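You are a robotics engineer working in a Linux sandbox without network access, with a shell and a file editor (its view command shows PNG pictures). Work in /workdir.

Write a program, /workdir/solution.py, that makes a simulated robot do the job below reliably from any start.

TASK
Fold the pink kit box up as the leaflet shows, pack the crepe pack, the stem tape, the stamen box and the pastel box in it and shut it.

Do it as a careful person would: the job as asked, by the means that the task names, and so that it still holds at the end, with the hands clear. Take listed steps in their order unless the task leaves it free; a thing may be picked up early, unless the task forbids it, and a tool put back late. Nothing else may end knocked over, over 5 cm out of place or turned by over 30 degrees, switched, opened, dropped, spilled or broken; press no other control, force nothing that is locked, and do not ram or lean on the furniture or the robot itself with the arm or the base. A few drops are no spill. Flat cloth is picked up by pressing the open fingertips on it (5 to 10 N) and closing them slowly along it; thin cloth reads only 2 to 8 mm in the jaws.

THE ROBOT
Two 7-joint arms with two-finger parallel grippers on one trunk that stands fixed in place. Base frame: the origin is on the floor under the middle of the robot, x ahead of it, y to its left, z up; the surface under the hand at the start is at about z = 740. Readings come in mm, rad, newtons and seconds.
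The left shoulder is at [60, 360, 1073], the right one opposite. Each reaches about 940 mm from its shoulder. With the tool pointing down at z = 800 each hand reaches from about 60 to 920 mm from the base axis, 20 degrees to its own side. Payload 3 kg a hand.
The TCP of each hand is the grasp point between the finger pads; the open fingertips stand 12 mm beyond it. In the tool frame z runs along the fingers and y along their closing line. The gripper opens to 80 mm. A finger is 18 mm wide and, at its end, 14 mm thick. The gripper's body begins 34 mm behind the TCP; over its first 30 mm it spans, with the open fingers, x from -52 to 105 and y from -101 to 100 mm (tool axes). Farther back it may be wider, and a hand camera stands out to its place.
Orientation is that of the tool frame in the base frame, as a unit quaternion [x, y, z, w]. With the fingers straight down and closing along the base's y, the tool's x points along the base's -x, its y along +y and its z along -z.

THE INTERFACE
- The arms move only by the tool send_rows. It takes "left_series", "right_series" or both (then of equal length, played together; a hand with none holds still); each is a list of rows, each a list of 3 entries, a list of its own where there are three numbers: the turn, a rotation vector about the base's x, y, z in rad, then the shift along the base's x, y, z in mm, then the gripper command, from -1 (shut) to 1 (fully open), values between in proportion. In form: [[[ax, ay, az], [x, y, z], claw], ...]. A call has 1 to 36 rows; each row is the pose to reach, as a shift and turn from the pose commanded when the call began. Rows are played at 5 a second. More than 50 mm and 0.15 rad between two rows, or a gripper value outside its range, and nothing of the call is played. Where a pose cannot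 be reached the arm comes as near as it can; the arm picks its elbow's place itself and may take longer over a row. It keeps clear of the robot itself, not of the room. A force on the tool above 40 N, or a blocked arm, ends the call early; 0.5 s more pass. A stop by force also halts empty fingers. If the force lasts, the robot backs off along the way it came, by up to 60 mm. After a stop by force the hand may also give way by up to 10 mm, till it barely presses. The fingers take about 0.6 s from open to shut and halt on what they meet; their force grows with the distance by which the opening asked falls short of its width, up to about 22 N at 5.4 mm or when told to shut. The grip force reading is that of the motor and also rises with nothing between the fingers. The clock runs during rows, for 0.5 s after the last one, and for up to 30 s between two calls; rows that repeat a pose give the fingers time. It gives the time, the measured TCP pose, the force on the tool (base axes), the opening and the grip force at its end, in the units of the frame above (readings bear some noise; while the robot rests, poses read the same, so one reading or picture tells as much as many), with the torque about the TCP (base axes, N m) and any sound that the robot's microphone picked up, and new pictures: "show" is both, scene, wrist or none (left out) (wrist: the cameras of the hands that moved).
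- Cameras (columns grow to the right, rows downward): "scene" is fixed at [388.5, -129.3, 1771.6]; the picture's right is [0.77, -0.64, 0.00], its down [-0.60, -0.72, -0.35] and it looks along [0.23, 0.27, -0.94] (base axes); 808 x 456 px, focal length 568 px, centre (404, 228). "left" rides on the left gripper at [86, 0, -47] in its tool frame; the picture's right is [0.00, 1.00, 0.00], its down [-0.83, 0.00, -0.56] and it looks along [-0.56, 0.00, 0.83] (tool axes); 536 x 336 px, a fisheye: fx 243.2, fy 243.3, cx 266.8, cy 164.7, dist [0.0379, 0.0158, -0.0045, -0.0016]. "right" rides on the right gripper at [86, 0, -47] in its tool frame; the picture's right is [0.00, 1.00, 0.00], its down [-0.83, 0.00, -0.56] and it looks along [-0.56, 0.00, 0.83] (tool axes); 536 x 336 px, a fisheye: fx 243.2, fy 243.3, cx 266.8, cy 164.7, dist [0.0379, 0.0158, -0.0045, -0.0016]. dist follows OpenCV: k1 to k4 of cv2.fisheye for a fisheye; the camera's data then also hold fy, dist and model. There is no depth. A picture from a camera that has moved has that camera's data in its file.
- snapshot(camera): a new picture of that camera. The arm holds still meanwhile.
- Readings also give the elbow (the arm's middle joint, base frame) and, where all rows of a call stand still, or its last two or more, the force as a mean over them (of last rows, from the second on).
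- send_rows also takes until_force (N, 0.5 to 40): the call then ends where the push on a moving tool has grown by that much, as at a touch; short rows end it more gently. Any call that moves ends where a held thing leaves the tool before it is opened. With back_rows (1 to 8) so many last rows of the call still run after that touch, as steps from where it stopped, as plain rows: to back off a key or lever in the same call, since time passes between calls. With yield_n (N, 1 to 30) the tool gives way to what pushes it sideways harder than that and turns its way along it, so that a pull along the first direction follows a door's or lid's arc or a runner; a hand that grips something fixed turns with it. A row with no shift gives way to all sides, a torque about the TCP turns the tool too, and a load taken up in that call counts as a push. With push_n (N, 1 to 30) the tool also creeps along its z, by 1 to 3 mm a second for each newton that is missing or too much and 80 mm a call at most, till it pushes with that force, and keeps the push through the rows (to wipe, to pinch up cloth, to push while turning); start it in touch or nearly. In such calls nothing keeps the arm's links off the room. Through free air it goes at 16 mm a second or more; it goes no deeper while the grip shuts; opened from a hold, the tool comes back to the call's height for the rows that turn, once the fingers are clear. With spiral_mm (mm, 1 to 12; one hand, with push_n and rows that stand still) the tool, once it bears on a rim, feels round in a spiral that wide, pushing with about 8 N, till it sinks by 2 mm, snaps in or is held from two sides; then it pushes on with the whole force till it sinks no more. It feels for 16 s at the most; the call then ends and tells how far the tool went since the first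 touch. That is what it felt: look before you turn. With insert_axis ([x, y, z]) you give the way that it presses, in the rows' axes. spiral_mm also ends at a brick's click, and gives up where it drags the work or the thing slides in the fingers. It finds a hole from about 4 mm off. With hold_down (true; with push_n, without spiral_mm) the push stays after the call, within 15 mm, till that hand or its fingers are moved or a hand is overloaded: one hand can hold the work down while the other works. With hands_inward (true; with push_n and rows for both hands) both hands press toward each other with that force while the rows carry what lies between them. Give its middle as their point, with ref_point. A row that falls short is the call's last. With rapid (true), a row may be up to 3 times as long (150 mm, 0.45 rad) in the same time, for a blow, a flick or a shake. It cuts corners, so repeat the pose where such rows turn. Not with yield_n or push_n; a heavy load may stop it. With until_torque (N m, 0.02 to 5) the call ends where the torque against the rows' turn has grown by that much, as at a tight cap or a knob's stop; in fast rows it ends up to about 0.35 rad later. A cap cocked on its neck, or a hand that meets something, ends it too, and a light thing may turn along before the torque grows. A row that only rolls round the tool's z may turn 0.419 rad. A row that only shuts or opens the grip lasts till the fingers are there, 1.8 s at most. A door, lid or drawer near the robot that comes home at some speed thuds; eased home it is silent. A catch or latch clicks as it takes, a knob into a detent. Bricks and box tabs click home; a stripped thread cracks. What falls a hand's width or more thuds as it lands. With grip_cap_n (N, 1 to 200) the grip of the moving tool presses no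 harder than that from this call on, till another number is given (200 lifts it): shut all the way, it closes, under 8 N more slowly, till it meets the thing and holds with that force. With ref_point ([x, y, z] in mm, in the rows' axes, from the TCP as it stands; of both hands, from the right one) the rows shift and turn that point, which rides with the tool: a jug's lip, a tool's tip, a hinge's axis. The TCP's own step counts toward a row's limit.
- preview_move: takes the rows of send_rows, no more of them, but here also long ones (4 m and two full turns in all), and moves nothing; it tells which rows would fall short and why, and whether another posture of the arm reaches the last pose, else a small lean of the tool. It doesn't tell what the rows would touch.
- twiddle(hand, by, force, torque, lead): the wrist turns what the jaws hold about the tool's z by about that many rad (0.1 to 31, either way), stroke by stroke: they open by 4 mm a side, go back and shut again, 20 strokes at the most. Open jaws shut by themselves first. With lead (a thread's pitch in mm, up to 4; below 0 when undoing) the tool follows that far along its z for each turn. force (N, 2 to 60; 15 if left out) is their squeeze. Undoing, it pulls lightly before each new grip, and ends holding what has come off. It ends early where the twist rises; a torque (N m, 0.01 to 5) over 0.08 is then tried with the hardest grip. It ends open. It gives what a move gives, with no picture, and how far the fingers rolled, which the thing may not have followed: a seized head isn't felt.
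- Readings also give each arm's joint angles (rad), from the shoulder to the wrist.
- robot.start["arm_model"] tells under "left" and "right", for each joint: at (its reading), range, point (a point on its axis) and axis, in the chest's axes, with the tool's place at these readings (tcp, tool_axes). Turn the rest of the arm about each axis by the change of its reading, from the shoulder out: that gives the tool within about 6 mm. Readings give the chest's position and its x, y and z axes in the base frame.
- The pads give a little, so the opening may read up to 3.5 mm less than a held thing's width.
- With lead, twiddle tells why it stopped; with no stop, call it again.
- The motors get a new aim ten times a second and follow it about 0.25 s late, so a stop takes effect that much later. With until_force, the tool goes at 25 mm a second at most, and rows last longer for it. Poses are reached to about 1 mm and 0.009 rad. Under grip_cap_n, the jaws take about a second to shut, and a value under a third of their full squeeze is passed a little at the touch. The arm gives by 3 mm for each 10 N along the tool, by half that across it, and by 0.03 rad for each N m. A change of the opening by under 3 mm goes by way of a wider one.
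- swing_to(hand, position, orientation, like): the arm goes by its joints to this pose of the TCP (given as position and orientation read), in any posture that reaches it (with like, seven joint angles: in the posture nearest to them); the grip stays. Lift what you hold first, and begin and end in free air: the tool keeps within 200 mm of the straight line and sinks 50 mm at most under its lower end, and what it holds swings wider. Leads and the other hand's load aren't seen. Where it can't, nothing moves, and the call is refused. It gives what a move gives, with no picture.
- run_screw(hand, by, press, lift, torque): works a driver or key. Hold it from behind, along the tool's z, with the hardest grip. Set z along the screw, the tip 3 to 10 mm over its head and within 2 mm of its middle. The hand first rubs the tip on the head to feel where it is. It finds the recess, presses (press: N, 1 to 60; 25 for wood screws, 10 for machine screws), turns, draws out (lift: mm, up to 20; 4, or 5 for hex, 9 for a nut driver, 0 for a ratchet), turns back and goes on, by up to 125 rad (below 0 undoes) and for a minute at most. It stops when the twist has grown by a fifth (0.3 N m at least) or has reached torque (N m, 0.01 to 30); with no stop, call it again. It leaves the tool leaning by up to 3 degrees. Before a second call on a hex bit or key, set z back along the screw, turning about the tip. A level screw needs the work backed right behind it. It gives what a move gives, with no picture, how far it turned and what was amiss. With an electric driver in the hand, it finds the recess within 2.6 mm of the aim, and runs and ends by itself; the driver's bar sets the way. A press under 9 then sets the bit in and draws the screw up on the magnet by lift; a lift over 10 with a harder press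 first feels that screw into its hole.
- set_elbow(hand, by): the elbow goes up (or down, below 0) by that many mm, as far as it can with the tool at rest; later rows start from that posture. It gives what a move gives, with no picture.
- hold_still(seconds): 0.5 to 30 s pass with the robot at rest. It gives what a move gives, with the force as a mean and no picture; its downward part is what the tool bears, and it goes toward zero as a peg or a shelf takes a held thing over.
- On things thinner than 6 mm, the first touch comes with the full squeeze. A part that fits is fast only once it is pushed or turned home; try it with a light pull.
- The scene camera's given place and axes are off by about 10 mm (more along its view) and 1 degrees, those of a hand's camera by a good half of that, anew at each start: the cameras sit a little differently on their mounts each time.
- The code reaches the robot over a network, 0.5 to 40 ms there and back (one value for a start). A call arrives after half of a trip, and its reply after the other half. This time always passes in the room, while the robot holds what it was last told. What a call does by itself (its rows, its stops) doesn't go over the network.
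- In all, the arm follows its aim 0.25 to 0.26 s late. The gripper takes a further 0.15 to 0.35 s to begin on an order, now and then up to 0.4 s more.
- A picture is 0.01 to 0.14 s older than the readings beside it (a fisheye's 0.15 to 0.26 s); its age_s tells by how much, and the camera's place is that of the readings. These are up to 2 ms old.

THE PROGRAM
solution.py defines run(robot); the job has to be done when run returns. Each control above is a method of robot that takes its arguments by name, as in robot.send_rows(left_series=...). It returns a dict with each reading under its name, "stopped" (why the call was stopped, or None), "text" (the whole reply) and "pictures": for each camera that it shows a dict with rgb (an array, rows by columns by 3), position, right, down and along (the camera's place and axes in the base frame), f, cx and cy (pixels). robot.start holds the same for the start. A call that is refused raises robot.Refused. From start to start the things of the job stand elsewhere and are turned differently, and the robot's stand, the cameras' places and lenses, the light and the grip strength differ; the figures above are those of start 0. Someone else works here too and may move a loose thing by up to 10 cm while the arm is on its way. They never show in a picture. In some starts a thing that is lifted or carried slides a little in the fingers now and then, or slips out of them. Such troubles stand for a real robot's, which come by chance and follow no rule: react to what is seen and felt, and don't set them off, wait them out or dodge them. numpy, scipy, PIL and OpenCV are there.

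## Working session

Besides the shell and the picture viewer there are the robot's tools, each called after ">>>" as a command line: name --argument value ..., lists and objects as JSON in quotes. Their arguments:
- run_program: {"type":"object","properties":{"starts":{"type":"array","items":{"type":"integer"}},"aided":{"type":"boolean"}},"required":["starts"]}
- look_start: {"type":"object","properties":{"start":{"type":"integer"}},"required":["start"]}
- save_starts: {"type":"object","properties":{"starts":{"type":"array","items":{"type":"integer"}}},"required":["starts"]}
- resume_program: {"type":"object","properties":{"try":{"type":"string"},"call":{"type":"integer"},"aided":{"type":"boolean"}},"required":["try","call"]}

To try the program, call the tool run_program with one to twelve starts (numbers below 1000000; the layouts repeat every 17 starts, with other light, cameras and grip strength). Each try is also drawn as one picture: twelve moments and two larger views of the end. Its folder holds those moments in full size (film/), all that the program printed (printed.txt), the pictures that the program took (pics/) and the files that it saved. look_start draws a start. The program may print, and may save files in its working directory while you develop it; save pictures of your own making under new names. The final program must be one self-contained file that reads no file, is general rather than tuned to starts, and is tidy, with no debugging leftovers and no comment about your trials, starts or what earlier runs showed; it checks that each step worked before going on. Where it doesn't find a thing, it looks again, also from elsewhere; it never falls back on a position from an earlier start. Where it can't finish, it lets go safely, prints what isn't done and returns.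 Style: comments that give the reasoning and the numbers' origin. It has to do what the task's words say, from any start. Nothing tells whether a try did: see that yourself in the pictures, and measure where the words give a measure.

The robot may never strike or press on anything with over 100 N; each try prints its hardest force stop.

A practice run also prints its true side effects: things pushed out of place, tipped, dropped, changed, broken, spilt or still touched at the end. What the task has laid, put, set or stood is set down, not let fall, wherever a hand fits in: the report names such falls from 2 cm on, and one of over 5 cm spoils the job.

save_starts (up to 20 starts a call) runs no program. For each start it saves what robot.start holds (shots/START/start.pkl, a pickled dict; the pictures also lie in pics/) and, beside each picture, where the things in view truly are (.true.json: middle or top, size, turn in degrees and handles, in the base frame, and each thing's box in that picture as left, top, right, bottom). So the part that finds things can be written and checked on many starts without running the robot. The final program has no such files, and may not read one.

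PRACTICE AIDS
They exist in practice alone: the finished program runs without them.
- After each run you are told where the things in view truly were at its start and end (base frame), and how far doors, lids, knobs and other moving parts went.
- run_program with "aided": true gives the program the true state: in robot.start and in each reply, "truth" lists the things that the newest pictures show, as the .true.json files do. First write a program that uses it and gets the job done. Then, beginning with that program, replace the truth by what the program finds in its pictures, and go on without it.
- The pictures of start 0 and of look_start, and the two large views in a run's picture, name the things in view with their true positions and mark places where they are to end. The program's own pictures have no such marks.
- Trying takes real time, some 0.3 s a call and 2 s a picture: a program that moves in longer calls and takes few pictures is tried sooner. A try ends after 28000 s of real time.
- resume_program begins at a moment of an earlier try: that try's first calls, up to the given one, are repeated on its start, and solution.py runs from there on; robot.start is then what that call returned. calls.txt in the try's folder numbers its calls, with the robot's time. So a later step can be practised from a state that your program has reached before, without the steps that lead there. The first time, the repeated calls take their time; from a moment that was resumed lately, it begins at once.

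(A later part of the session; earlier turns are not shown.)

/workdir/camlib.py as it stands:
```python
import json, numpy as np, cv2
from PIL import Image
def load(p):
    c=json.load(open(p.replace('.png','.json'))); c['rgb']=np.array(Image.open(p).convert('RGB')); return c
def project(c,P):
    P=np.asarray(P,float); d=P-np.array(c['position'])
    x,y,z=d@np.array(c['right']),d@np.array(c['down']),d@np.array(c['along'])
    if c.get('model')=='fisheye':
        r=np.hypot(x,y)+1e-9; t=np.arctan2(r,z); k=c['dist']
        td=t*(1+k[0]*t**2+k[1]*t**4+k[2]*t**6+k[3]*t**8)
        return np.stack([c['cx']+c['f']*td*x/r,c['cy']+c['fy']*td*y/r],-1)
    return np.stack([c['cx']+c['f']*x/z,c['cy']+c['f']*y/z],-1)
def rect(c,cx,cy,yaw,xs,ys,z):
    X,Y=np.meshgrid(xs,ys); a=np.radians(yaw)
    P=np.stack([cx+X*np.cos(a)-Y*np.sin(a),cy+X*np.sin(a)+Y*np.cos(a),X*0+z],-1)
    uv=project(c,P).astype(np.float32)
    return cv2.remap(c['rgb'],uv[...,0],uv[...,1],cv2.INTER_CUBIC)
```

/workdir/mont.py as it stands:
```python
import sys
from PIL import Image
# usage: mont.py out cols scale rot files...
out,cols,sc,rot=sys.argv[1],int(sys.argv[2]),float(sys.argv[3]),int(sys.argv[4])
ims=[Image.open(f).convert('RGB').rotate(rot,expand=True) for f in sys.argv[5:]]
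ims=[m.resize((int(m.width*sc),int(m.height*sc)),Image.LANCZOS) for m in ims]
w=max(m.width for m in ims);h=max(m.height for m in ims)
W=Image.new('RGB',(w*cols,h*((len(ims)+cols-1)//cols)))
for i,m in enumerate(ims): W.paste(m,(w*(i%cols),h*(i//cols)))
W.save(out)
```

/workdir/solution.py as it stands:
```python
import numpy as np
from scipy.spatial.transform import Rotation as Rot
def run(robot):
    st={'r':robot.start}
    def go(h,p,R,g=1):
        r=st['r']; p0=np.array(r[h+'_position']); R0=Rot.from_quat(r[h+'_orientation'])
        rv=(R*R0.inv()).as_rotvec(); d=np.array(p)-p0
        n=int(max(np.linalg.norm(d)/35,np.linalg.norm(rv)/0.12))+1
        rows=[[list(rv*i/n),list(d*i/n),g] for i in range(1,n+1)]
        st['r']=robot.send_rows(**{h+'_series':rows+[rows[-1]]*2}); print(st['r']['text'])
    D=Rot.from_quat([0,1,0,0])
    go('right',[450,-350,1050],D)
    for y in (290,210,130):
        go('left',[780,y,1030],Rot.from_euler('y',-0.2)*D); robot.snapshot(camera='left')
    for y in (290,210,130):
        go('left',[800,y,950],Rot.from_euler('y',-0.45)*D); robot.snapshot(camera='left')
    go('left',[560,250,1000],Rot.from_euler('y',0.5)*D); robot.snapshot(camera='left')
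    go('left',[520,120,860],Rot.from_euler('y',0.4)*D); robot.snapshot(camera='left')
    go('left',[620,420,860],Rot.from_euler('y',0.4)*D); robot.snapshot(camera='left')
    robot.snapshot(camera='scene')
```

View /workdir/v/a.png

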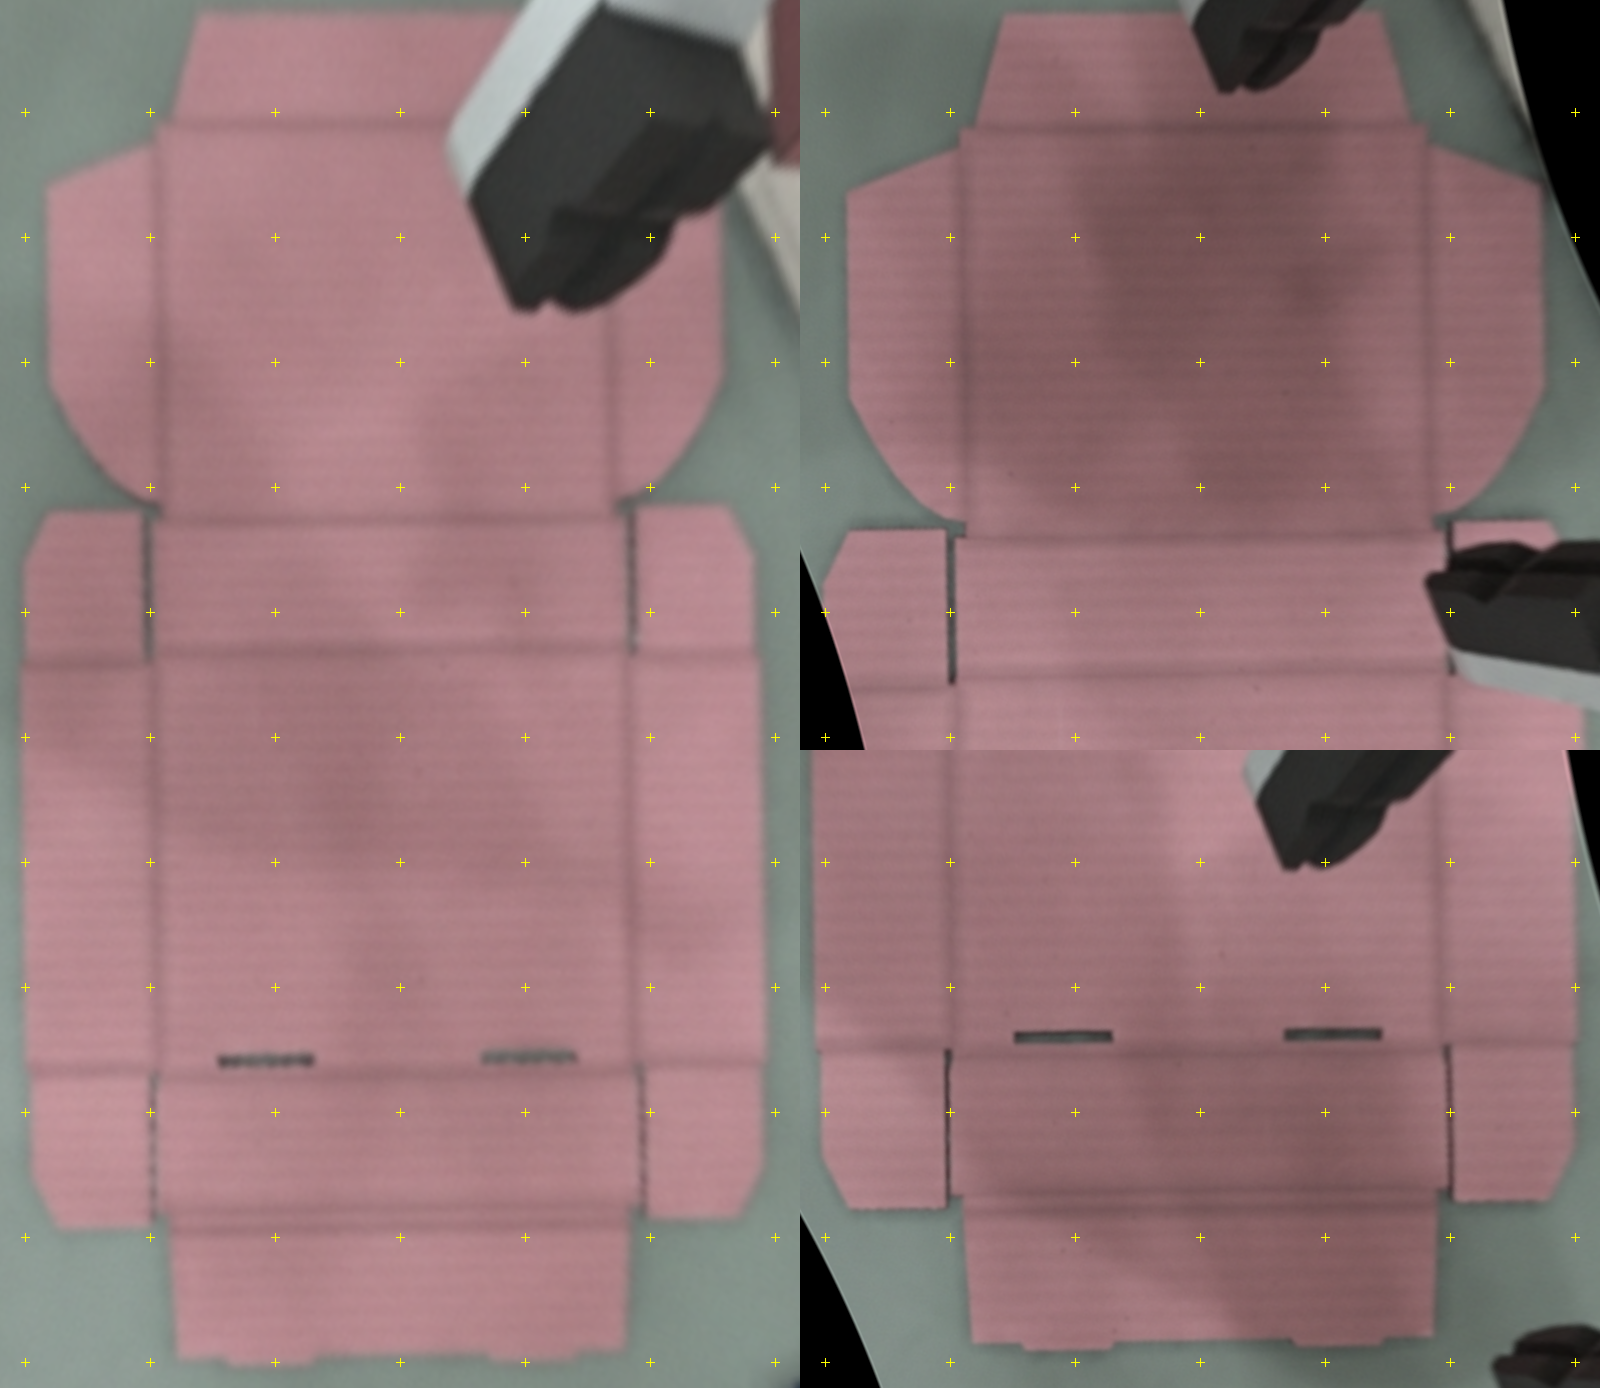

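View /workdir/v/b.png

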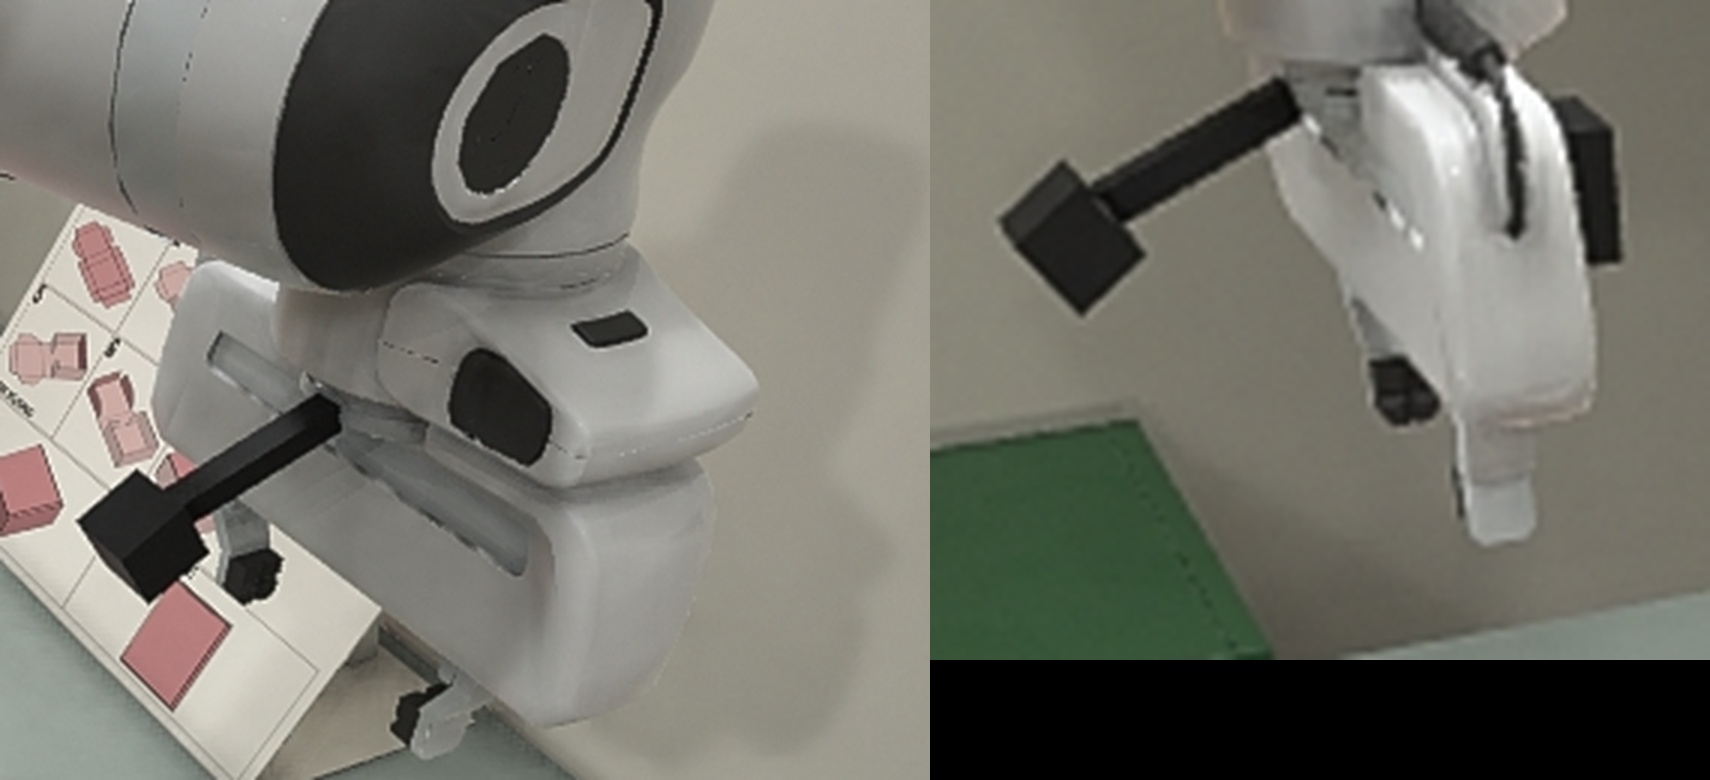

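```bash
cd /workdir; python3 -c "
from camlib import *
out=[]
for s in range(17):
    c=load(f'shots/{s}/pics/000_scene.png')
    m=rect(c,0,0,-90,np.arange(-900,600,4.),np.arange(1200,0,-4.),740)
    for x in range(200,1200,200):
        for y in range(-400,900,200):
            cv2.drawMarker(m,(int((900-y)/4),int((1200-x)/4)),(255,255,0) if y else (255,0,0),0,5)
    cv2.putText(m,str(s),(5,20),0,.7,(0,255,255),2)
    out.append(m)
out+=[out[0]*0]*3
Image.fromarray(np.vstack([np.hstack(out[i:i+4]) for i in range(0,20,4)])).save('v/a.png')
"; cat runs/003_start12/printed.txt | head -30
```

```text
time: 2.5
left_position: [517.9, 292.2, 993.0]
left_orientation: [0.0, 1.0, 0.0, 0.0]
left_contact_force: [-0.3, 1.2, 0.3]
left_mean force: [-0.25, 0.1, -0.04]
left_wrist_torque: [0.01, 0.0, -0.03]
left_opening: 80.2
left_finger_force: 0.0
left_joint angles: [0.073, -0.147, 0.073, 2.456, 0.014, 0.833, 0.136]
left_elbow: [92.2, 350.7, 1399.0]
right_position: [450.3, -349.8, 1051.1]
right_orientation: [0.0, 1.0, 0.0, 0.0]
right_contact_force: [-0.1, -0.8, 0.0]
right_mean force: [-0.67, -0.37, -0.09]
right_wrist_torque: [0.0, -0.03, -0.01]
right_opening: 80.2
right_finger_force: 0.1
right_joint angles: [0.086, -0.461, -0.056, 2.594, -0.03, 1.009, 0.051]
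right_elbow: [-6.4, -371.4, 1390.3]
right joints allow a turn about the tool's z of: [2.967, -4.538]
chest position: [-0.1, 0.2, 1073.0]
chest axes: [[1.0, -0.0001, 0.0], [0.0001, 1.0, 0.0], [0.0, 0.0, 1.0]]
time: 5.1
left_position: [779.4, 289.4, 1031.2]
left_orientation: [0.0, 0.995, 0.0, 0.099]
left_contact_force: [0.7, 0.3, -0.2]
left_mean force: [0.54, 0.16, 0.46]
left_wrist_torque: [-0.01, 0.01, -0.03]
left_opening: 80.2
left_finger_force: 0.0
```

View /workdir/v/a.png

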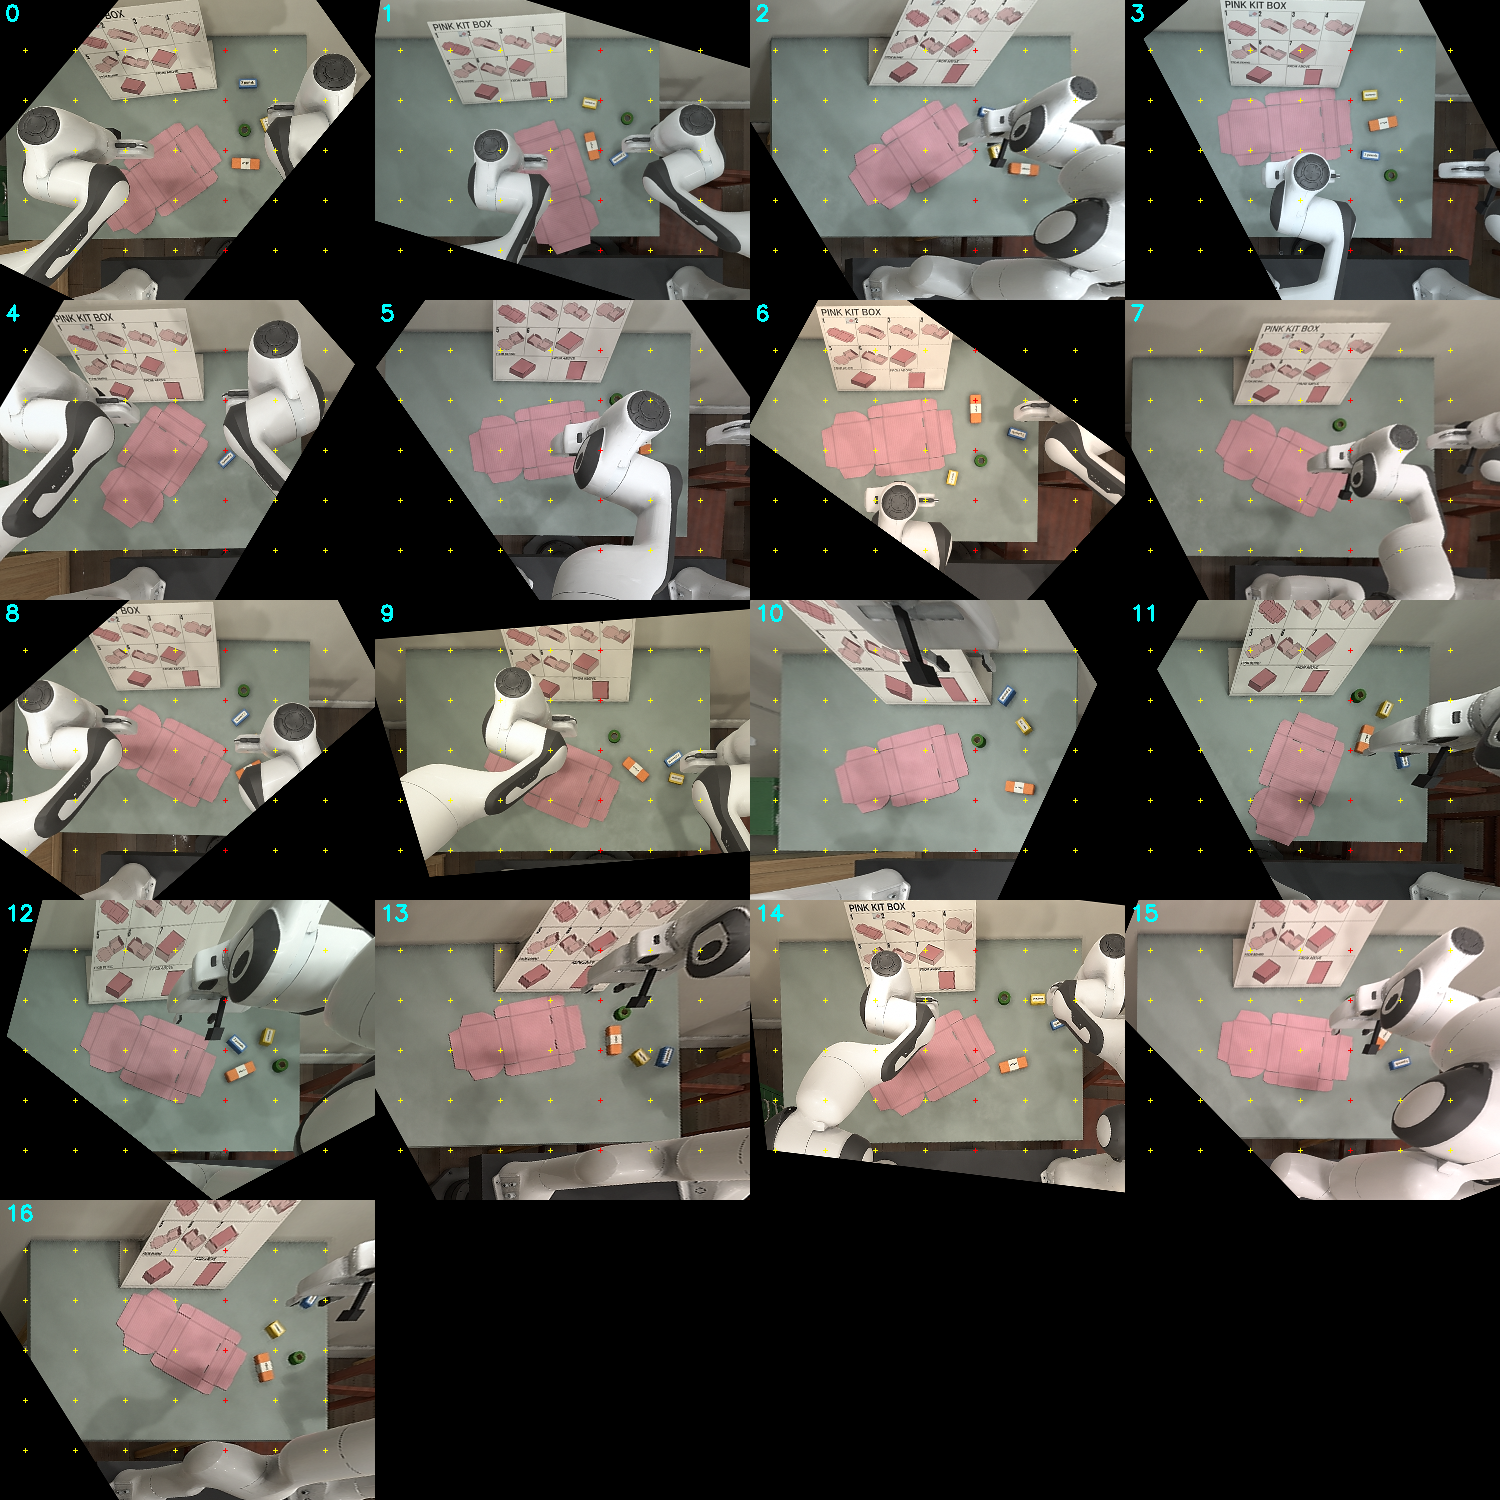

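```bash
cd /workdir
cat > xlib.py <<'E'
import numpy as np, json
from scipy.spatial.transform import Rotation as Rot
A=np.array
def unit(v): v=A(v,float); return v/np.linalg.norm(v)
def rx(d): return Rot.from_euler('x',d,degrees=True).as_matrix()
def ry(d): return Rot.from_euler('y',d,degrees=True).as_matrix()
def rz(d): return Rot.from_euler('z',d,degrees=True).as_matrix()
def down(cam):
    """tool pointing down with the camera toward azimuth cam"""
    return rz(cam)@np.diag([1.,-1,-1])
def sind(d): return np.sin(np.radians(d))
def cosd(d): return np.cos(np.radians(d))
LOG=open('log.txt','w')
def log(*a):
    print(*[np.round(x,1).tolist() if isinstance(x,(np.ndarray,float)) else x for x in a],file=LOG,flush=True)
class X:
    def __init__(s,robot):
        s.rb=robot; s.r=robot.start; s.p={}; s.R={}; s.g={}; s.n=0
        for h in ('left','right'):
            s.sync(h); s.g[h]=float(np.clip(s.r[h+'_opening'],0,80))
        s.B=np.eye(3); s.o=np.zeros(3)
    def sync(s,h):
        s.p[h]=A(s.r[h+'_position']); s.R[h]=Rot.from_quat(s.r[h+'_orientation']).as_matrix()
    def T(s): return {t['name'].replace('pink kit box ',''):t for t in s.r.get('truth',[])}
    def frame(s):
        T=s.T(); b=T['pink kit box']; s.B=rz(b['yaw']); s.o=A([*b['centre'][:2],740.])
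    def ang(s,tag=''):
        T=s.T(); b=T.get('pink kit box',{})
        log('  ANG',tag,b.get('centre'),b.get('yaw'),b.get('tilt'),{''.join(w[0] for w in n.split()):t['now'] for n,t in T.items() if 'now' in t})
    def snap(s,c):
        r=s.rb.snapshot(camera=c); s.r={**s.r,**r}; return r['pictures'][c]
    def tip(s,h,ref=(0,0,12)):
        R=Rot.from_quat(s.r[h+'_orientation']).as_matrix()
        return s.B.T@(A(s.r[h+'_position'])+R@A(ref)-s.o)
    def F(s,h): return s.B.T@A(s.r.get(h+'_mean force',s.r[h+'_contact_force']))
    def W(s,p,R,g=None,ref=(0,0,12)):
        R=s.B@R; return (s.o+s.B@A(p,float)-R@A(ref,float),R,g)
    def go(s,left=None,right=None,v=30,hold=0,tag='',**kw):
        paths={h:(w if isinstance(w,list) else [w]) for h,w in (('left',left),('right',right)) if w is not None}
        cur={h:(s.p[h],s.R[h],s.g[h]) for h in paths}; rows={h:[] for h in paths}
        for i in range(max(map(len,paths.values()))):
            n=1; seg={}
            for h in paths:
                p,R,g=paths[h][min(i,len(paths[h])-1)]; g=cur[h][2] if g is None else g
                rv=Rot.from_matrix(R@cur[h][1].T).as_rotvec(); seg[h]=(p,rv,g)
                n=max(n,int(np.ceil(np.linalg.norm(p-cur[h][0])/v)),int(np.ceil(np.linalg.norm(rv)/min(.14,v/100))))
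            for h in paths:
                p,rv,g=seg[h]; c=cur[h]
                rows[h]+=[(c[0]+(p-c[0])*k/n,Rot.from_rotvec(rv*k/n).as_matrix()@c[1],c[2]+(g-c[2])*k/n) for k in range(1,n+1)]
                cur[h]=rows[h][-1]
        for h in rows: rows[h]+=[rows[h][-1]]*hold
        N=len(rows[h])
        for a in range(0,N,36):
            arg={h+'_series':[[Rot.from_matrix(R@s.R[h].T).as_rotvec().tolist(),(p-s.p[h]).tolist(),float(np.clip(g/40-1,-1,1))] for p,R,g in rows[h][a:a+36]] for h in rows}
            s.r=s.rb.send_rows(**arg,**kw); s.n+=1
            for h in rows: s.p[h],s.R[h],s.g[h]=rows[h][a:a+36][-1]
            if s.r['stopped'] or 'push_n' in kw:
                for h in rows: s.sync(h)
            if s.r['stopped']: break
        extra=[l for l in s.r['text'].split('\n') if not l.startswith(('left_','right_','time','chest','left joints','right joints','truth'))]
        log(tag,'t',s.r['time'],*[x for h in ('left','right') for x in (h[0].upper(),s.tip(h),'F',s.F(h),'g',s.r[h+'_opening'])],*extra)
        return s.r
E
cat > e1.py <<'E'
def run(robot):
    x=X(robot); x.frame(); W=x.W
    RH=ry(-15)@down(180); RL=down(0)
    x.go(left=W((160,0,60),RL,60),right=W((-60,0,60),RH,80),hold=2,tag='over')
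    x.go(left=W((160,0,8),RL),right=W((-60,0,12),RH),hold=3,tag='near')
    for z in (6,4,2,0,-2):
        x.go(left=W((160,0,max(z-3,-1)),RL),right=W((-60,0,z),RH),hold=4,tag=f'z{z}')
    x.snap('left'); x.snap('scene'); x.ang()
    for d in (155,153,152,151,150):
        x.go(left=W((d,0,-.5),RL),hold=4,v=2,tag=f'x{d}'); x.ang()
    x.snap('left')
    for a in (5,10,20,30,45):
        x.go(left=W((91.5+9+50*cosd(a),0,-.5+50*sind(a)),RL),hold=4,v=3,tag=f'a{a}'); x.ang()
    x.snap('left'); x.ang()
    x.go(left=W((170,0,40),RL),hold=4,v=10,tag=f'off'); x.snap('left'); x.ang()
    for a in (90,120,150):
        x.go(left=[W((170,0,20),RL),W((101.5,0,25),RL),W((91.5+9+25*cosd(a),0,3+25*sind(a)),RL)],hold=4,v=8,tag=f'a{a}'); x.snap('left');x.ang()
        x.go(left=W((170,0,40),RL),hold=4,v=10,tag=f'off'); x.snap('left'); x.ang()
        x.r=robot.hold_still(seconds=10); x.ang()
E
cat xlib.py e1.py > solution.py
```

```text
(no output)
```

>>> run_program --starts '[1]' --aided true

```text
start 1: the program ran to its end; ended at 86 s after 38 calls; force stops 1, the hardest at 40 N; side effects: kit box is still touched; picture: runs/004_start1/film.png
truly, at the start (base frame, mm): pink kit box middle [512.0, 208.0, 741.0], turned 108.0 degrees; crepe pack middle [611.0, 34.0, 748.0], turned 13.0 degrees; pink kit box inside top [510.0, 208.0, 743.0], turned 108.0 degrees; stem tape middle [722.0, -107.0, 748.0], turned 178.0 degrees; stamen box middle [781.0, 42.0, 748.0], turned 78.0 degrees; pastel box middle [565.0, -74.0, 748.0], turned 124.0 degrees; pink kit box right side middle [476.0, 320.0, 741.0], turned to 0.0 degrees (shut 90.0, open 0.0); pink kit box right front ear middle [578.0, 353.0, 741.0], turned to -0.0 degrees (shut 90.0, open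 0.0); pink kit box right back ear middle [374.0, 286.0, 741.0], turned to 0.0 degrees (shut 90.0, open 0.0); pink kit box front wall middle [614.0, 241.0, 741.0], turned to -0.0 degrees (shut 90.0, open 0.0); pink kit box back wall middle [410.0, 175.0, 741.0], turned to -0.0 degrees (shut 90.0, open 0.0); pink kit box wall top middle [642.0, 250.0, 741.0], turned to -0.0 degrees (shut 90.0, open 0.0); pink kit box inner wall middle [669.0, 259.0, 741.0], turned to -0.0 degrees (shut 90.0, open 0.0); pink kit box left side middle [548.0, 97.0, 741.0], turned to -0.0 degrees (shut 90.0, open 0.0); pink kit box left back ear middle [447.0, 64.0, 741.0], turned to 0.0 degrees (shut 90.0, open 0.0); pink kit box right lid wing middle [277.0, 244.0, 741.0], turned to 0.0 degrees (shut 90.0, open 0.0)
truly, at the end (base frame, mm): pink kit box middle [513.0, 208.0, 741.0], turned 108.0 degrees; crepe pack middle [611.0, 34.0, 748.0], turned 13.0 degrees; pink kit box inside top [512.0, 208.0, 743.0], turned 108.0 degrees; stem tape middle [722.0, -107.0, 748.0], turned 178.0 degrees; stamen box middle [781.0, 42.0, 748.0], turned 78.0 degrees; pastel box middle [565.0, -74.0, 748.0], turned 124.0 degrees; pink kit box left side middle [550.0, 97.0, 742.0], turned to 0.0 degrees (shut 90.0, open 0.0); pink kit box right side middle [477.0, 320.0, 742.0], turned to 0.2 degrees (shut 90.0, open 0.0); pink kit box left back ear middle [449.0, 64.0, 742.0], turned to 0.0 degrees (shut 90.0, open 0.0); pink kit box left front ear middle [652.0, 131.0, 742.0], turned to -0.0 degrees (shut 90.0, open 0.0); pink kit box back wall middle [412.0, 175.0, 741.0], turned to 0.0 degrees (shut 90.0, open 0.0); pink kit box front wall middle [615.0, 242.0, 741.0], turned to 0.0 degrees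 (shut 90.0, open 0.0); pink kit box right back ear middle [375.0, 286.0, 742.0], turned to 0.0 degrees (shut 90.0, open 0.0); pink kit box right front ear middle [579.0, 353.0, 742.0], turned to 0.0 degrees (shut 90.0, open 0.0); pink kit box wall top middle [643.0, 251.0, 742.0], turned to -0.0 degrees (shut 90.0, open 0.0); pink kit box inner wall middle [670.0, 260.0, 742.0], turned to -0.0 degrees (shut 90.0, open 0.0)
truly, parts that move: pink kit box right side turns from 90 (shut) to 0 (open) degrees: 0 at the start, 0 to 0.2 on the way, 0.2 at the end; pink kit box right front ear turns from 90 (shut) to 0 (open) degrees: -0 at the start, -0 to -0 on the way, 0 at the end; pink kit box right back ear turns from 90 (shut) to 0 (open) degrees: 0 at the start, 0 to 0 on the way, 0 at the end; pink kit box front wall turns from 90 (shut) to 0 (open) degrees: -0 at the start, -0 to -0 on the way, 0 at the end; pink kit box back wall turns from 90 (shut) to 0 (open) degrees: -0 at the start, -0 to -0 on the way, 0 at the end; pink kit box wall top turns from 90 (shut) to 0 (open) degrees: -0 at the start, -0 to -0 on the way, -0 at the end; pink kit box inner wall turns from 90 (shut) to 0 (open) degrees: -0 at the start, -0 to -0 on the way, -0 at the end; pink kit box left side turns from 90 (shut) to 0 (open) degrees: -0 at the start, -0 to -0 on the way, 0 at the end
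```

```bash
cd /workdir; D=$(ls -d runs/*|tail -1); ls $D $D/pics; cat $D/log.txt
```

```text
runs/004_start1:
calls.txt
film
film.png
log.txt
pics
printed.txt
solution.py

runs/004_start1/pics:
000_left.json
000_left.png
000_right.json
000_right.png
000_scene.json
000_scene.png
010_left.json
010_left.png
011_scene.json
011_scene.png
018_left.json
018_left.png
025_left.json
025_left.png
028_left.json
028_left.png
030_left.json
030_left.png
033_left.json
033_left.png
037_left.json
037_left.png
040_left.json
040_left.png
044_left.json
044_left.png
047_left.json
047_left.png
over t 4.2 L [160.9, -0.7, 62.1] F [0.0, -0.1, 0.0] g 60.2 R [-61.6, -2.4, 61.4] F [0.2, -0.3, -0.1] g 80.0
near t 5.8 L [159.8, 0.3, 8.0] F [0.0, -0.6, -0.4] g 60.2 R [-61.0, -0.5, 13.0] F [0.3, -0.2, 0.1] g 80.0
z6 t 7.3 L [159.4, 0.8, 3.2] F [0.3, -0.0, -0.1] g 60.2 R [-61.0, -0.5, 7.1] F [0.1, -0.1, -0.2] g 80.0
z4 t 8.8 L [159.6, 0.6, 2.2] F [0.2, -0.3, 0.1] g 60.2 R [-60.6, -1.2, 5.7] F [0.5, -0.2, 2.3] g 80.0
z2 t 10.3 L [159.3, 0.7, 0.2] F [-0.1, 0.0, 0.6] g 60.2 R [-60.6, -1.2, 5.6] F [-0.7, 1.9, 7.0] g 80.0
z0 t 11.8 L [159.3, 0.8, 0.2] F [-0.2, 0.2, -0.0] g 60.2 R [-60.5, -1.2, 5.6] F [-1.8, 1.7, 10.5] g 80.0
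z-2 t 13.3 L [159.3, 0.8, 0.3] F [-0.1, 0.1, 0.2] g 60.2 R [-60.5, -1.2, 5.5] F [-2.6, 3.4, 14.7] g 80.0
  ANG  [512.0, 208.0, 741.0] 108.0 0 {'rs': 0.0, 'ls': 0.0, 'rbe': 0.0, 'rfe': -0.0, 'lfe': 0.0, 'lbe': 0.0, 'fw': 0.0, 'bw': 0.0, 'wt': -0.0, 'iw': -0.0}
x155 t 15.2 L [155.4, 1.0, 0.6] F [0.0, -0.1, 0.0] g 60.2 R [-60.5, -1.2, 5.5] F [-2.5, 3.0, 14.3] g 80.0
  ANG  [512.0, 208.0, 741.0] 108.0 0 {'rs': 0.0, 'ls': 0.0, 'rbe': 0.0, 'rfe': -0.0, 'lfe': 0.0, 'lbe': 0.0, 'fw': 0.0, 'bw': 0.0, 'wt': -0.0, 'iw': -0.0}
x153 t 16.0 L [155.1, 0.4, 0.2] F [0.7, 0.4, 1.6] g 60.2 R [-60.9, -1.0, 5.7] F [0.1, 0.8, 2.6] g 79.9 stops so far: 1, the hardest at 40 N stopped in row 2 (left hand): the force on the tool passed its limit at 40 N (the readings are from after the stop); the commanded pose is now the measured one
  ANG  [512.0, 208.0, 741.0] 108.0 0 {'rs': 0.0, 'ls': 0.0, 'rbe': 0.0, 'rfe': -0.0, 'lfe': 0.0, 'lbe': 0.0, 'fw': 0.0, 'bw': 0.0, 'wt': -0.0, 'iw': -0.0}
x152 t 17.7 L [152.0, -0.3, 0.0] F [0.8, 0.1, 2.9] g 60.2 R [-60.6, -1.2, 5.8] F [-0.4, 0.0, 1.1] g 80.0 stops so far: 1, the hardest at 40 N
  ANG  [512.0, 208.0, 741.0] 108.0 0 {'rs': 0.0, 'ls': 0.0, 'rbe': 0.0, 'rfe': 0.0, 'lfe': 0.0, 'lbe': 0.0, 'fw': 0.0, 'bw': 0.0, 'wt': -0.0, 'iw': -0.0}
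x151 t 19.2 L [151.0, -0.8, 0.3] F [2.2, 0.8, 3.2] g 60.2 R [-60.6, -1.3, 5.8] F [-0.7, -0.0, 0.7] g 80.0 stops so far: 1, the hardest at 40 N
  ANG  [512.0, 208.0, 742.0] 108.0 0 {'rs': -0.0, 'ls': 0.0, 'rbe': 0.0, 'rfe': 0.0, 'lfe': 0.0, 'lbe': 0.0, 'fw': 0.0, 'bw': -0.0, 'wt': -0.0, 'iw': -0.0}
x150 t 20.7 L [150.8, -0.4, 0.3] F [2.8, -0.4, 3.2] g 60.4 R [-60.6, -1.3, 5.8] F [-0.5, 0.2, 0.7] g 80.0 stops so far: 1, the hardest at 40 N
  ANG  [512.0, 208.0, 741.0] 108.0 0 {'rs': -0.0, 'ls': 0.0, 'rbe': 0.0, 'rfe': 0.0, 'lfe': 0.0, 'lbe': 0.0, 'fw': 0.0, 'bw': 0.0, 'wt': -0.0, 'iw': -0.0}
a5 t 22.4 L [150.8, -0.1, 3.4] F [-0.3, -0.2, 0.0] g 60.4 R [-60.6, -1.2, 5.8] F [-0.3, 0.3, 1.0] g 79.9 stops so far: 1, the hardest at 40 N
  ANG  [512.0, 208.0, 741.0] 108.0 0 {'rs': 0.2, 'ls': 0.0, 'rbe': 0.0, 'rfe': 0.0, 'lfe': 0.0, 'lbe': 0.0, 'fw': 0.0, 'bw': 0.0, 'wt': -0.0, 'iw': -0.0}
a10 t 24.1 L [149.8, 0.6, 7.6] F [0.1, -0.2, -0.0] g 60.4 R [-60.5, -1.2, 5.8] F [-0.3, 0.5, 1.0] g 80.0 stops so far: 1, the hardest at 40 N
  ANG  [513.0, 208.0, 741.0] 108.0 0 {'rs': 0.2, 'ls': 0.0, 'rbe': 0.0, 'rfe': 0.0, 'lfe': 0.0, 'lbe': 0.0, 'fw': 0.0, 'bw': 0.0, 'wt': -0.0, 'iw': -0.0}
a20 t 26.1 L [147.0, -0.0, 16.8] F [0.2, 0.0, 0.3] g 60.4 R [-60.6, -1.2, 5.8] F [-0.3, 0.3, 1.0] g 80.0 stops so far: 1, the hardest at 40 N
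  ANG  [513.0, 208.0, 741.0] 108.0 0 {'rs': 0.2, 'ls': 0.0, 'rbe': 0.0, 'rfe': 0.0, 'lfe': 0.0, 'lbe': 0.0, 'fw': 0.0, 'bw': 0.0, 'wt': -0.0, 'iw': -0.0}
a30 t 28.0 L [143.2, -0.0, 24.3] F [-0.2, 0.3, -0.1] g 60.4 R [-60.6, -1.3, 5.8] F [-0.0, 0.4, 0.9] g 80.0 stops so far: 1, the hardest at 40 N
  ANG  [513.0, 208.0, 741.0] 108.0 0 {'rs': 0.2, 'ls': 0.0, 'rbe': 0.0, 'rfe': 0.0, 'lfe': 0.0, 'lbe': 0.0, 'fw': 0.0, 'bw': 0.0, 'wt': -0.0, 'iw': -0.0}
a45 t 30.3 L [136.2, -1.0, 34.6] F [0.1, -0.1, 0.1] g 60.4 R [-60.5, -1.3, 5.8] F [-0.1, 0.4, 0.8] g 80.0 stops so far: 1, the hardest at 40 N
  ANG  [513.0, 208.0, 741.0] 108.0 0 {'rs': 0.2, 'ls': 0.0, 'rfe': 0.0, 'rbe': 0.0, 'lfe': 0.0, 'lbe': 0.0, 'fw': 0.0, 'bw': 0.0, 'wt': -0.0, 'iw': -0.0}
  ANG  [513.0, 208.0, 741.0] 108.0 0 {'rs': 0.2, 'ls': 0.0, 'rfe': 0.0, 'rbe': 0.0, 'lfe': 0.0, 'lbe': 0.0, 'fw': 0.0, 'bw': 0.0, 'wt': -0.0, 'iw': -0.0}
off t 32.4 L [169.2, 0.8, 38.4] F [-0.2, -0.2, 0.0] g 60.4 R [-60.5, -1.3, 5.8] F [-0.2, 0.1, 1.0] g 80.0 stops so far: 1, the hardest at 40 N
  ANG  [513.0, 208.0, 741.0] 108.0 0 {'ls': 0.0, 'rs': 0.2, 'lfe': 0.0, 'lbe': 0.0, 'fw': 0.0, 'bw': 0.0, 'rbe': 0.0, 'rfe': 0.0, 'wt': -0.0, 'iw': -0.0}
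a90 t 36.3 L [100.0, -0.1, 28.5] F [0.1, 0.1, -0.1] g 60.4 R [-60.6, -1.2, 5.8] F [-0.1, 0.5, 1.0] g 79.9 stops so far: 1, the hardest at 40 N
  ANG  [513.0, 208.0, 741.0] 108.0 0 {'rs': 0.2, 'ls': 0.0, 'rbe': 0.0, 'rfe': 0.0, 'lbe': 0.0, 'lfe': 0.0, 'fw': 0.0, 'bw': 0.0, 'wt': -0.0, 'iw': -0.0}
off t 39.2 L [169.8, 0.0, 40.0] F [0.0, -0.1, 0.1] g 60.4 R [-60.6, -1.2, 5.8] F [-0.2, 0.6, 1.0] g 80.0 stops so far: 1, the hardest at 40 N
  ANG  [513.0, 208.0, 741.0] 108.0 0 {'ls': 0.0, 'rs': 0.2, 'lbe': 0.0, 'lfe': 0.0, 'fw': 0.0, 'bw': 0.0, 'rbe': 0.0, 'rfe': 0.0, 'wt': -0.0, 'iw': -0.0}
  ANG  [513.0, 208.0, 741.0] 108.0 0 {'ls': 0.0, 'rs': 0.2, 'lbe': 0.0, 'lfe': 0.0, 'fw': 0.0, 'bw': 0.0, 'rbe': 0.0, 'rfe': 0.0, 'wt': -0.0, 'iw': -0.0}
a120 t 53.8 L [88.3, 0.8, 26.5] F [-0.0, -0.3, -0.1] g 60.4 R [-60.5, -1.3, 5.8] F [-0.0, 0.4, 0.9] g 80.0 stops so far: 1, the hardest at 40 N
  ANG  [513.0, 208.0, 741.0] 108.0 0 {'rs': 0.2, 'ls': 0.0, 'rbe': 0.0, 'rfe': 0.0, 'lbe': 0.0, 'lfe': 0.0, 'bw': 0.0, 'fw': 0.0, 'wt': -0.0, 'iw': -0.0}
off t 57.0 L [169.6, 0.7, 38.9] F [0.2, -0.0, 0.1] g 60.4 R [-60.6, -1.3, 5.8] F [-0.1, 0.2, 1.0] g 80.0 stops so far: 1, the hardest at 40 N
  ANG  [513.0, 208.0, 741.0] 108.0 0 {'ls': 0.0, 'rs': 0.2, 'lbe': 0.0, 'lfe': 0.0, 'bw': 0.0, 'fw': 0.0, 'rbe': 0.0, 'rfe': 0.0, 'wt': -0.0, 'iw': -0.0}
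  ANG  [513.0, 208.0, 741.0] 108.0 0 {'ls': 0.0, 'rs': 0.2, 'lbe': 0.0, 'lfe': 0.0, 'bw': 0.0, 'fw': 0.0, 'rbe': 0.0, 'rfe': 0.0, 'wt': -0.0, 'iw': -0.0}
a150 t 72.0 L [78.9, -0.8, 15.6] F [-0.1, 0.1, -0.0] g 60.4 R [-60.5, -1.2, 5.8] F [-0.1, 0.3, 0.9] g 80.0 stops so far: 1, the hardest at 40 N
  ANG  [513.0, 208.0, 741.0] 108.0 0 {'rs': 0.2, 'ls': 0.0, 'rbe': 0.0, 'rfe': 0.0, 'lbe': 0.0, 'lfe': 0.0, 'bw': 0.0, 'fw': 0.0, 'wt': -0.0, 'iw': -0.0}
off t 75.3 L [170.3, -0.7, 39.0] F [-0.1, -0.1, 0.2] g 60.4 R [-60.5, -1.3, 5.8] F [-0.3, 0.1, 1.0] g 80.0 stops so far: 1, the hardest at 40 N
  ANG  [513.0, 208.0, 741.0] 108.0 0 {'ls': 0.0, 'rs': 0.2, 'lbe': 0.0, 'lfe': 0.0, 'bw': 0.0, 'fw': 0.0, 'rbe': 0.0, 'rfe': 0.0, 'wt': -0.0, 'iw': -0.0}
  ANG  [513.0, 208.0, 741.0] 108.0 0 {'ls': 0.0, 'rs': 0.2, 'lbe': 0.0, 'lfe': -0.0, 'bw': 0.0, 'fw': 0.0, 'rbe': 0.0, 'rfe': 0.0, 'wt': -0.0, 'iw': -0.0}
```

```bash
cd /workdir; P=runs/004_start1/pics; python3 mont.py v/a.png 2 1.3 180 $P/010_left.png $P/018_left.png; python3 mont.py v/a.png 1 1 0 v/a.png $P/011_scene.png
```

```text
(no output)
```

View /workdir/v/a.png

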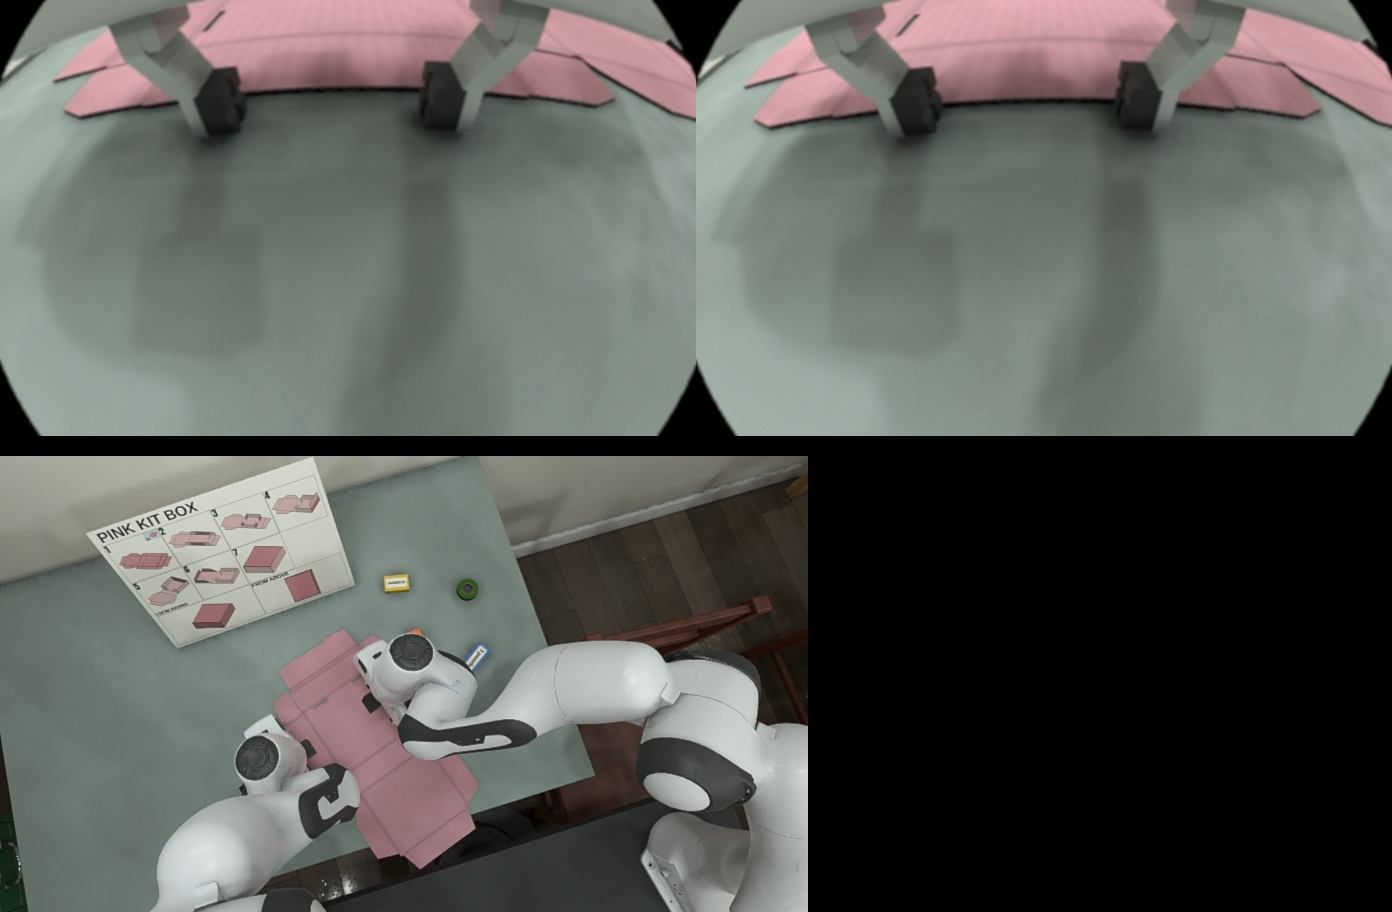

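```bash
cd /workdir; python3 - <<'E'
s=open('xlib.py').read()
s=s.replace("""log('  ANG',tag,b.get('centre'),b.get('yaw'),b.get('tilt'),{''.join(w[0] for w in n.split()):t['now'] for n,t in T.items() if 'now' in t})""",
"""t=' '.join(str(int(v)) for v in [*b.get('centre',[]),b.get('yaw',0),b.get('tilt',0)])+' | '+' '.join(''.join(w[0] for w in n.split())+'=%.0f'%t['now'] for n,t in sorted(T.items()) if abs(t.get('now',0))>.9)
        if tag is None: return t
        log('  ANG',tag,t)""")
s=s.replace("""log(tag,'t',s.r['time'],*[x for h in ('left','right') for x in (h[0].upper(),s.tip(h),'F',s.F(h),'g',s.r[h+'_opening'])],*extra)""",
"""log(tag,*[x for h in rows for x in (h[0].upper(),s.tip(h),'F',s.F(h),'g',s.r[h+'_opening'])],s.ang(None),*[e[:110] for e in extra])""")
s=s.replace("'truth'))]","'truth','stops so'))]").replace("np.round(x,1).tolist() if","str(np.round(x,1).tolist()).replace(' ','') if")
open('xlib.py','w').write(s)
E
cat > e1.py <<'E'
def run(robot):
    x=X(robot); x.frame(); W=x.W
    RH=ry(-15)@down(180); RL=down(0)
    x.go(left=W((160,0,60),RL,60),right=W((-60,0,60),RH,80),hold=2,tag='over')
    x.go(left=W((160,0,8),RL),right=W((-60,0,12),RH),hold=3,tag='near')
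    x.go(left=W((160,0,0),RL),right=W((-60,0,-4),RH),hold=4,v=2,tag=f'z')
    x.snap('left')
    for d in (155,153,152,151,150,149):
        x.go(left=W((d,0,0),RL),right=W((-60,0,-4),RH),hold=4,v=.5,tag=f'x{d}')
    for a in (3,6,10,20,30,45):
        x.go(left=W((91.5+9+49*cosd(a),0,0+49*sind(a)),RL),right=W((-60,0,-4),RH),hold=4,v=2,tag=f'a{a}')
    x.snap('left')
    x.go(left=W((170,0,40),RL),hold=4,v=10,tag=f'off')
    for a in (90,120,150):
        x.go(left=[W((170,0,5),RL),W((130,0,5),RL),W((101.5,0,25),RL),W((91.5+9+25*cosd(a),0,3+25*sind(a)),RL)],hold=4,v=8,tag=f'a{a}'); x.snap('left')
        x.go(left=[W((110,0,40),RL),W((170,0,40),RL)],hold=4,v=10,tag=f'off')
        x.r=robot.hold_still(seconds=10); x.ang()
E
cat xlib.py e1.py > solution.py; cat > last.sh <<'E'
D=$(ls -d /workdir/runs/*|tail -1); echo $D; cat $D/log.txt
E
```

```text
(no output)
```

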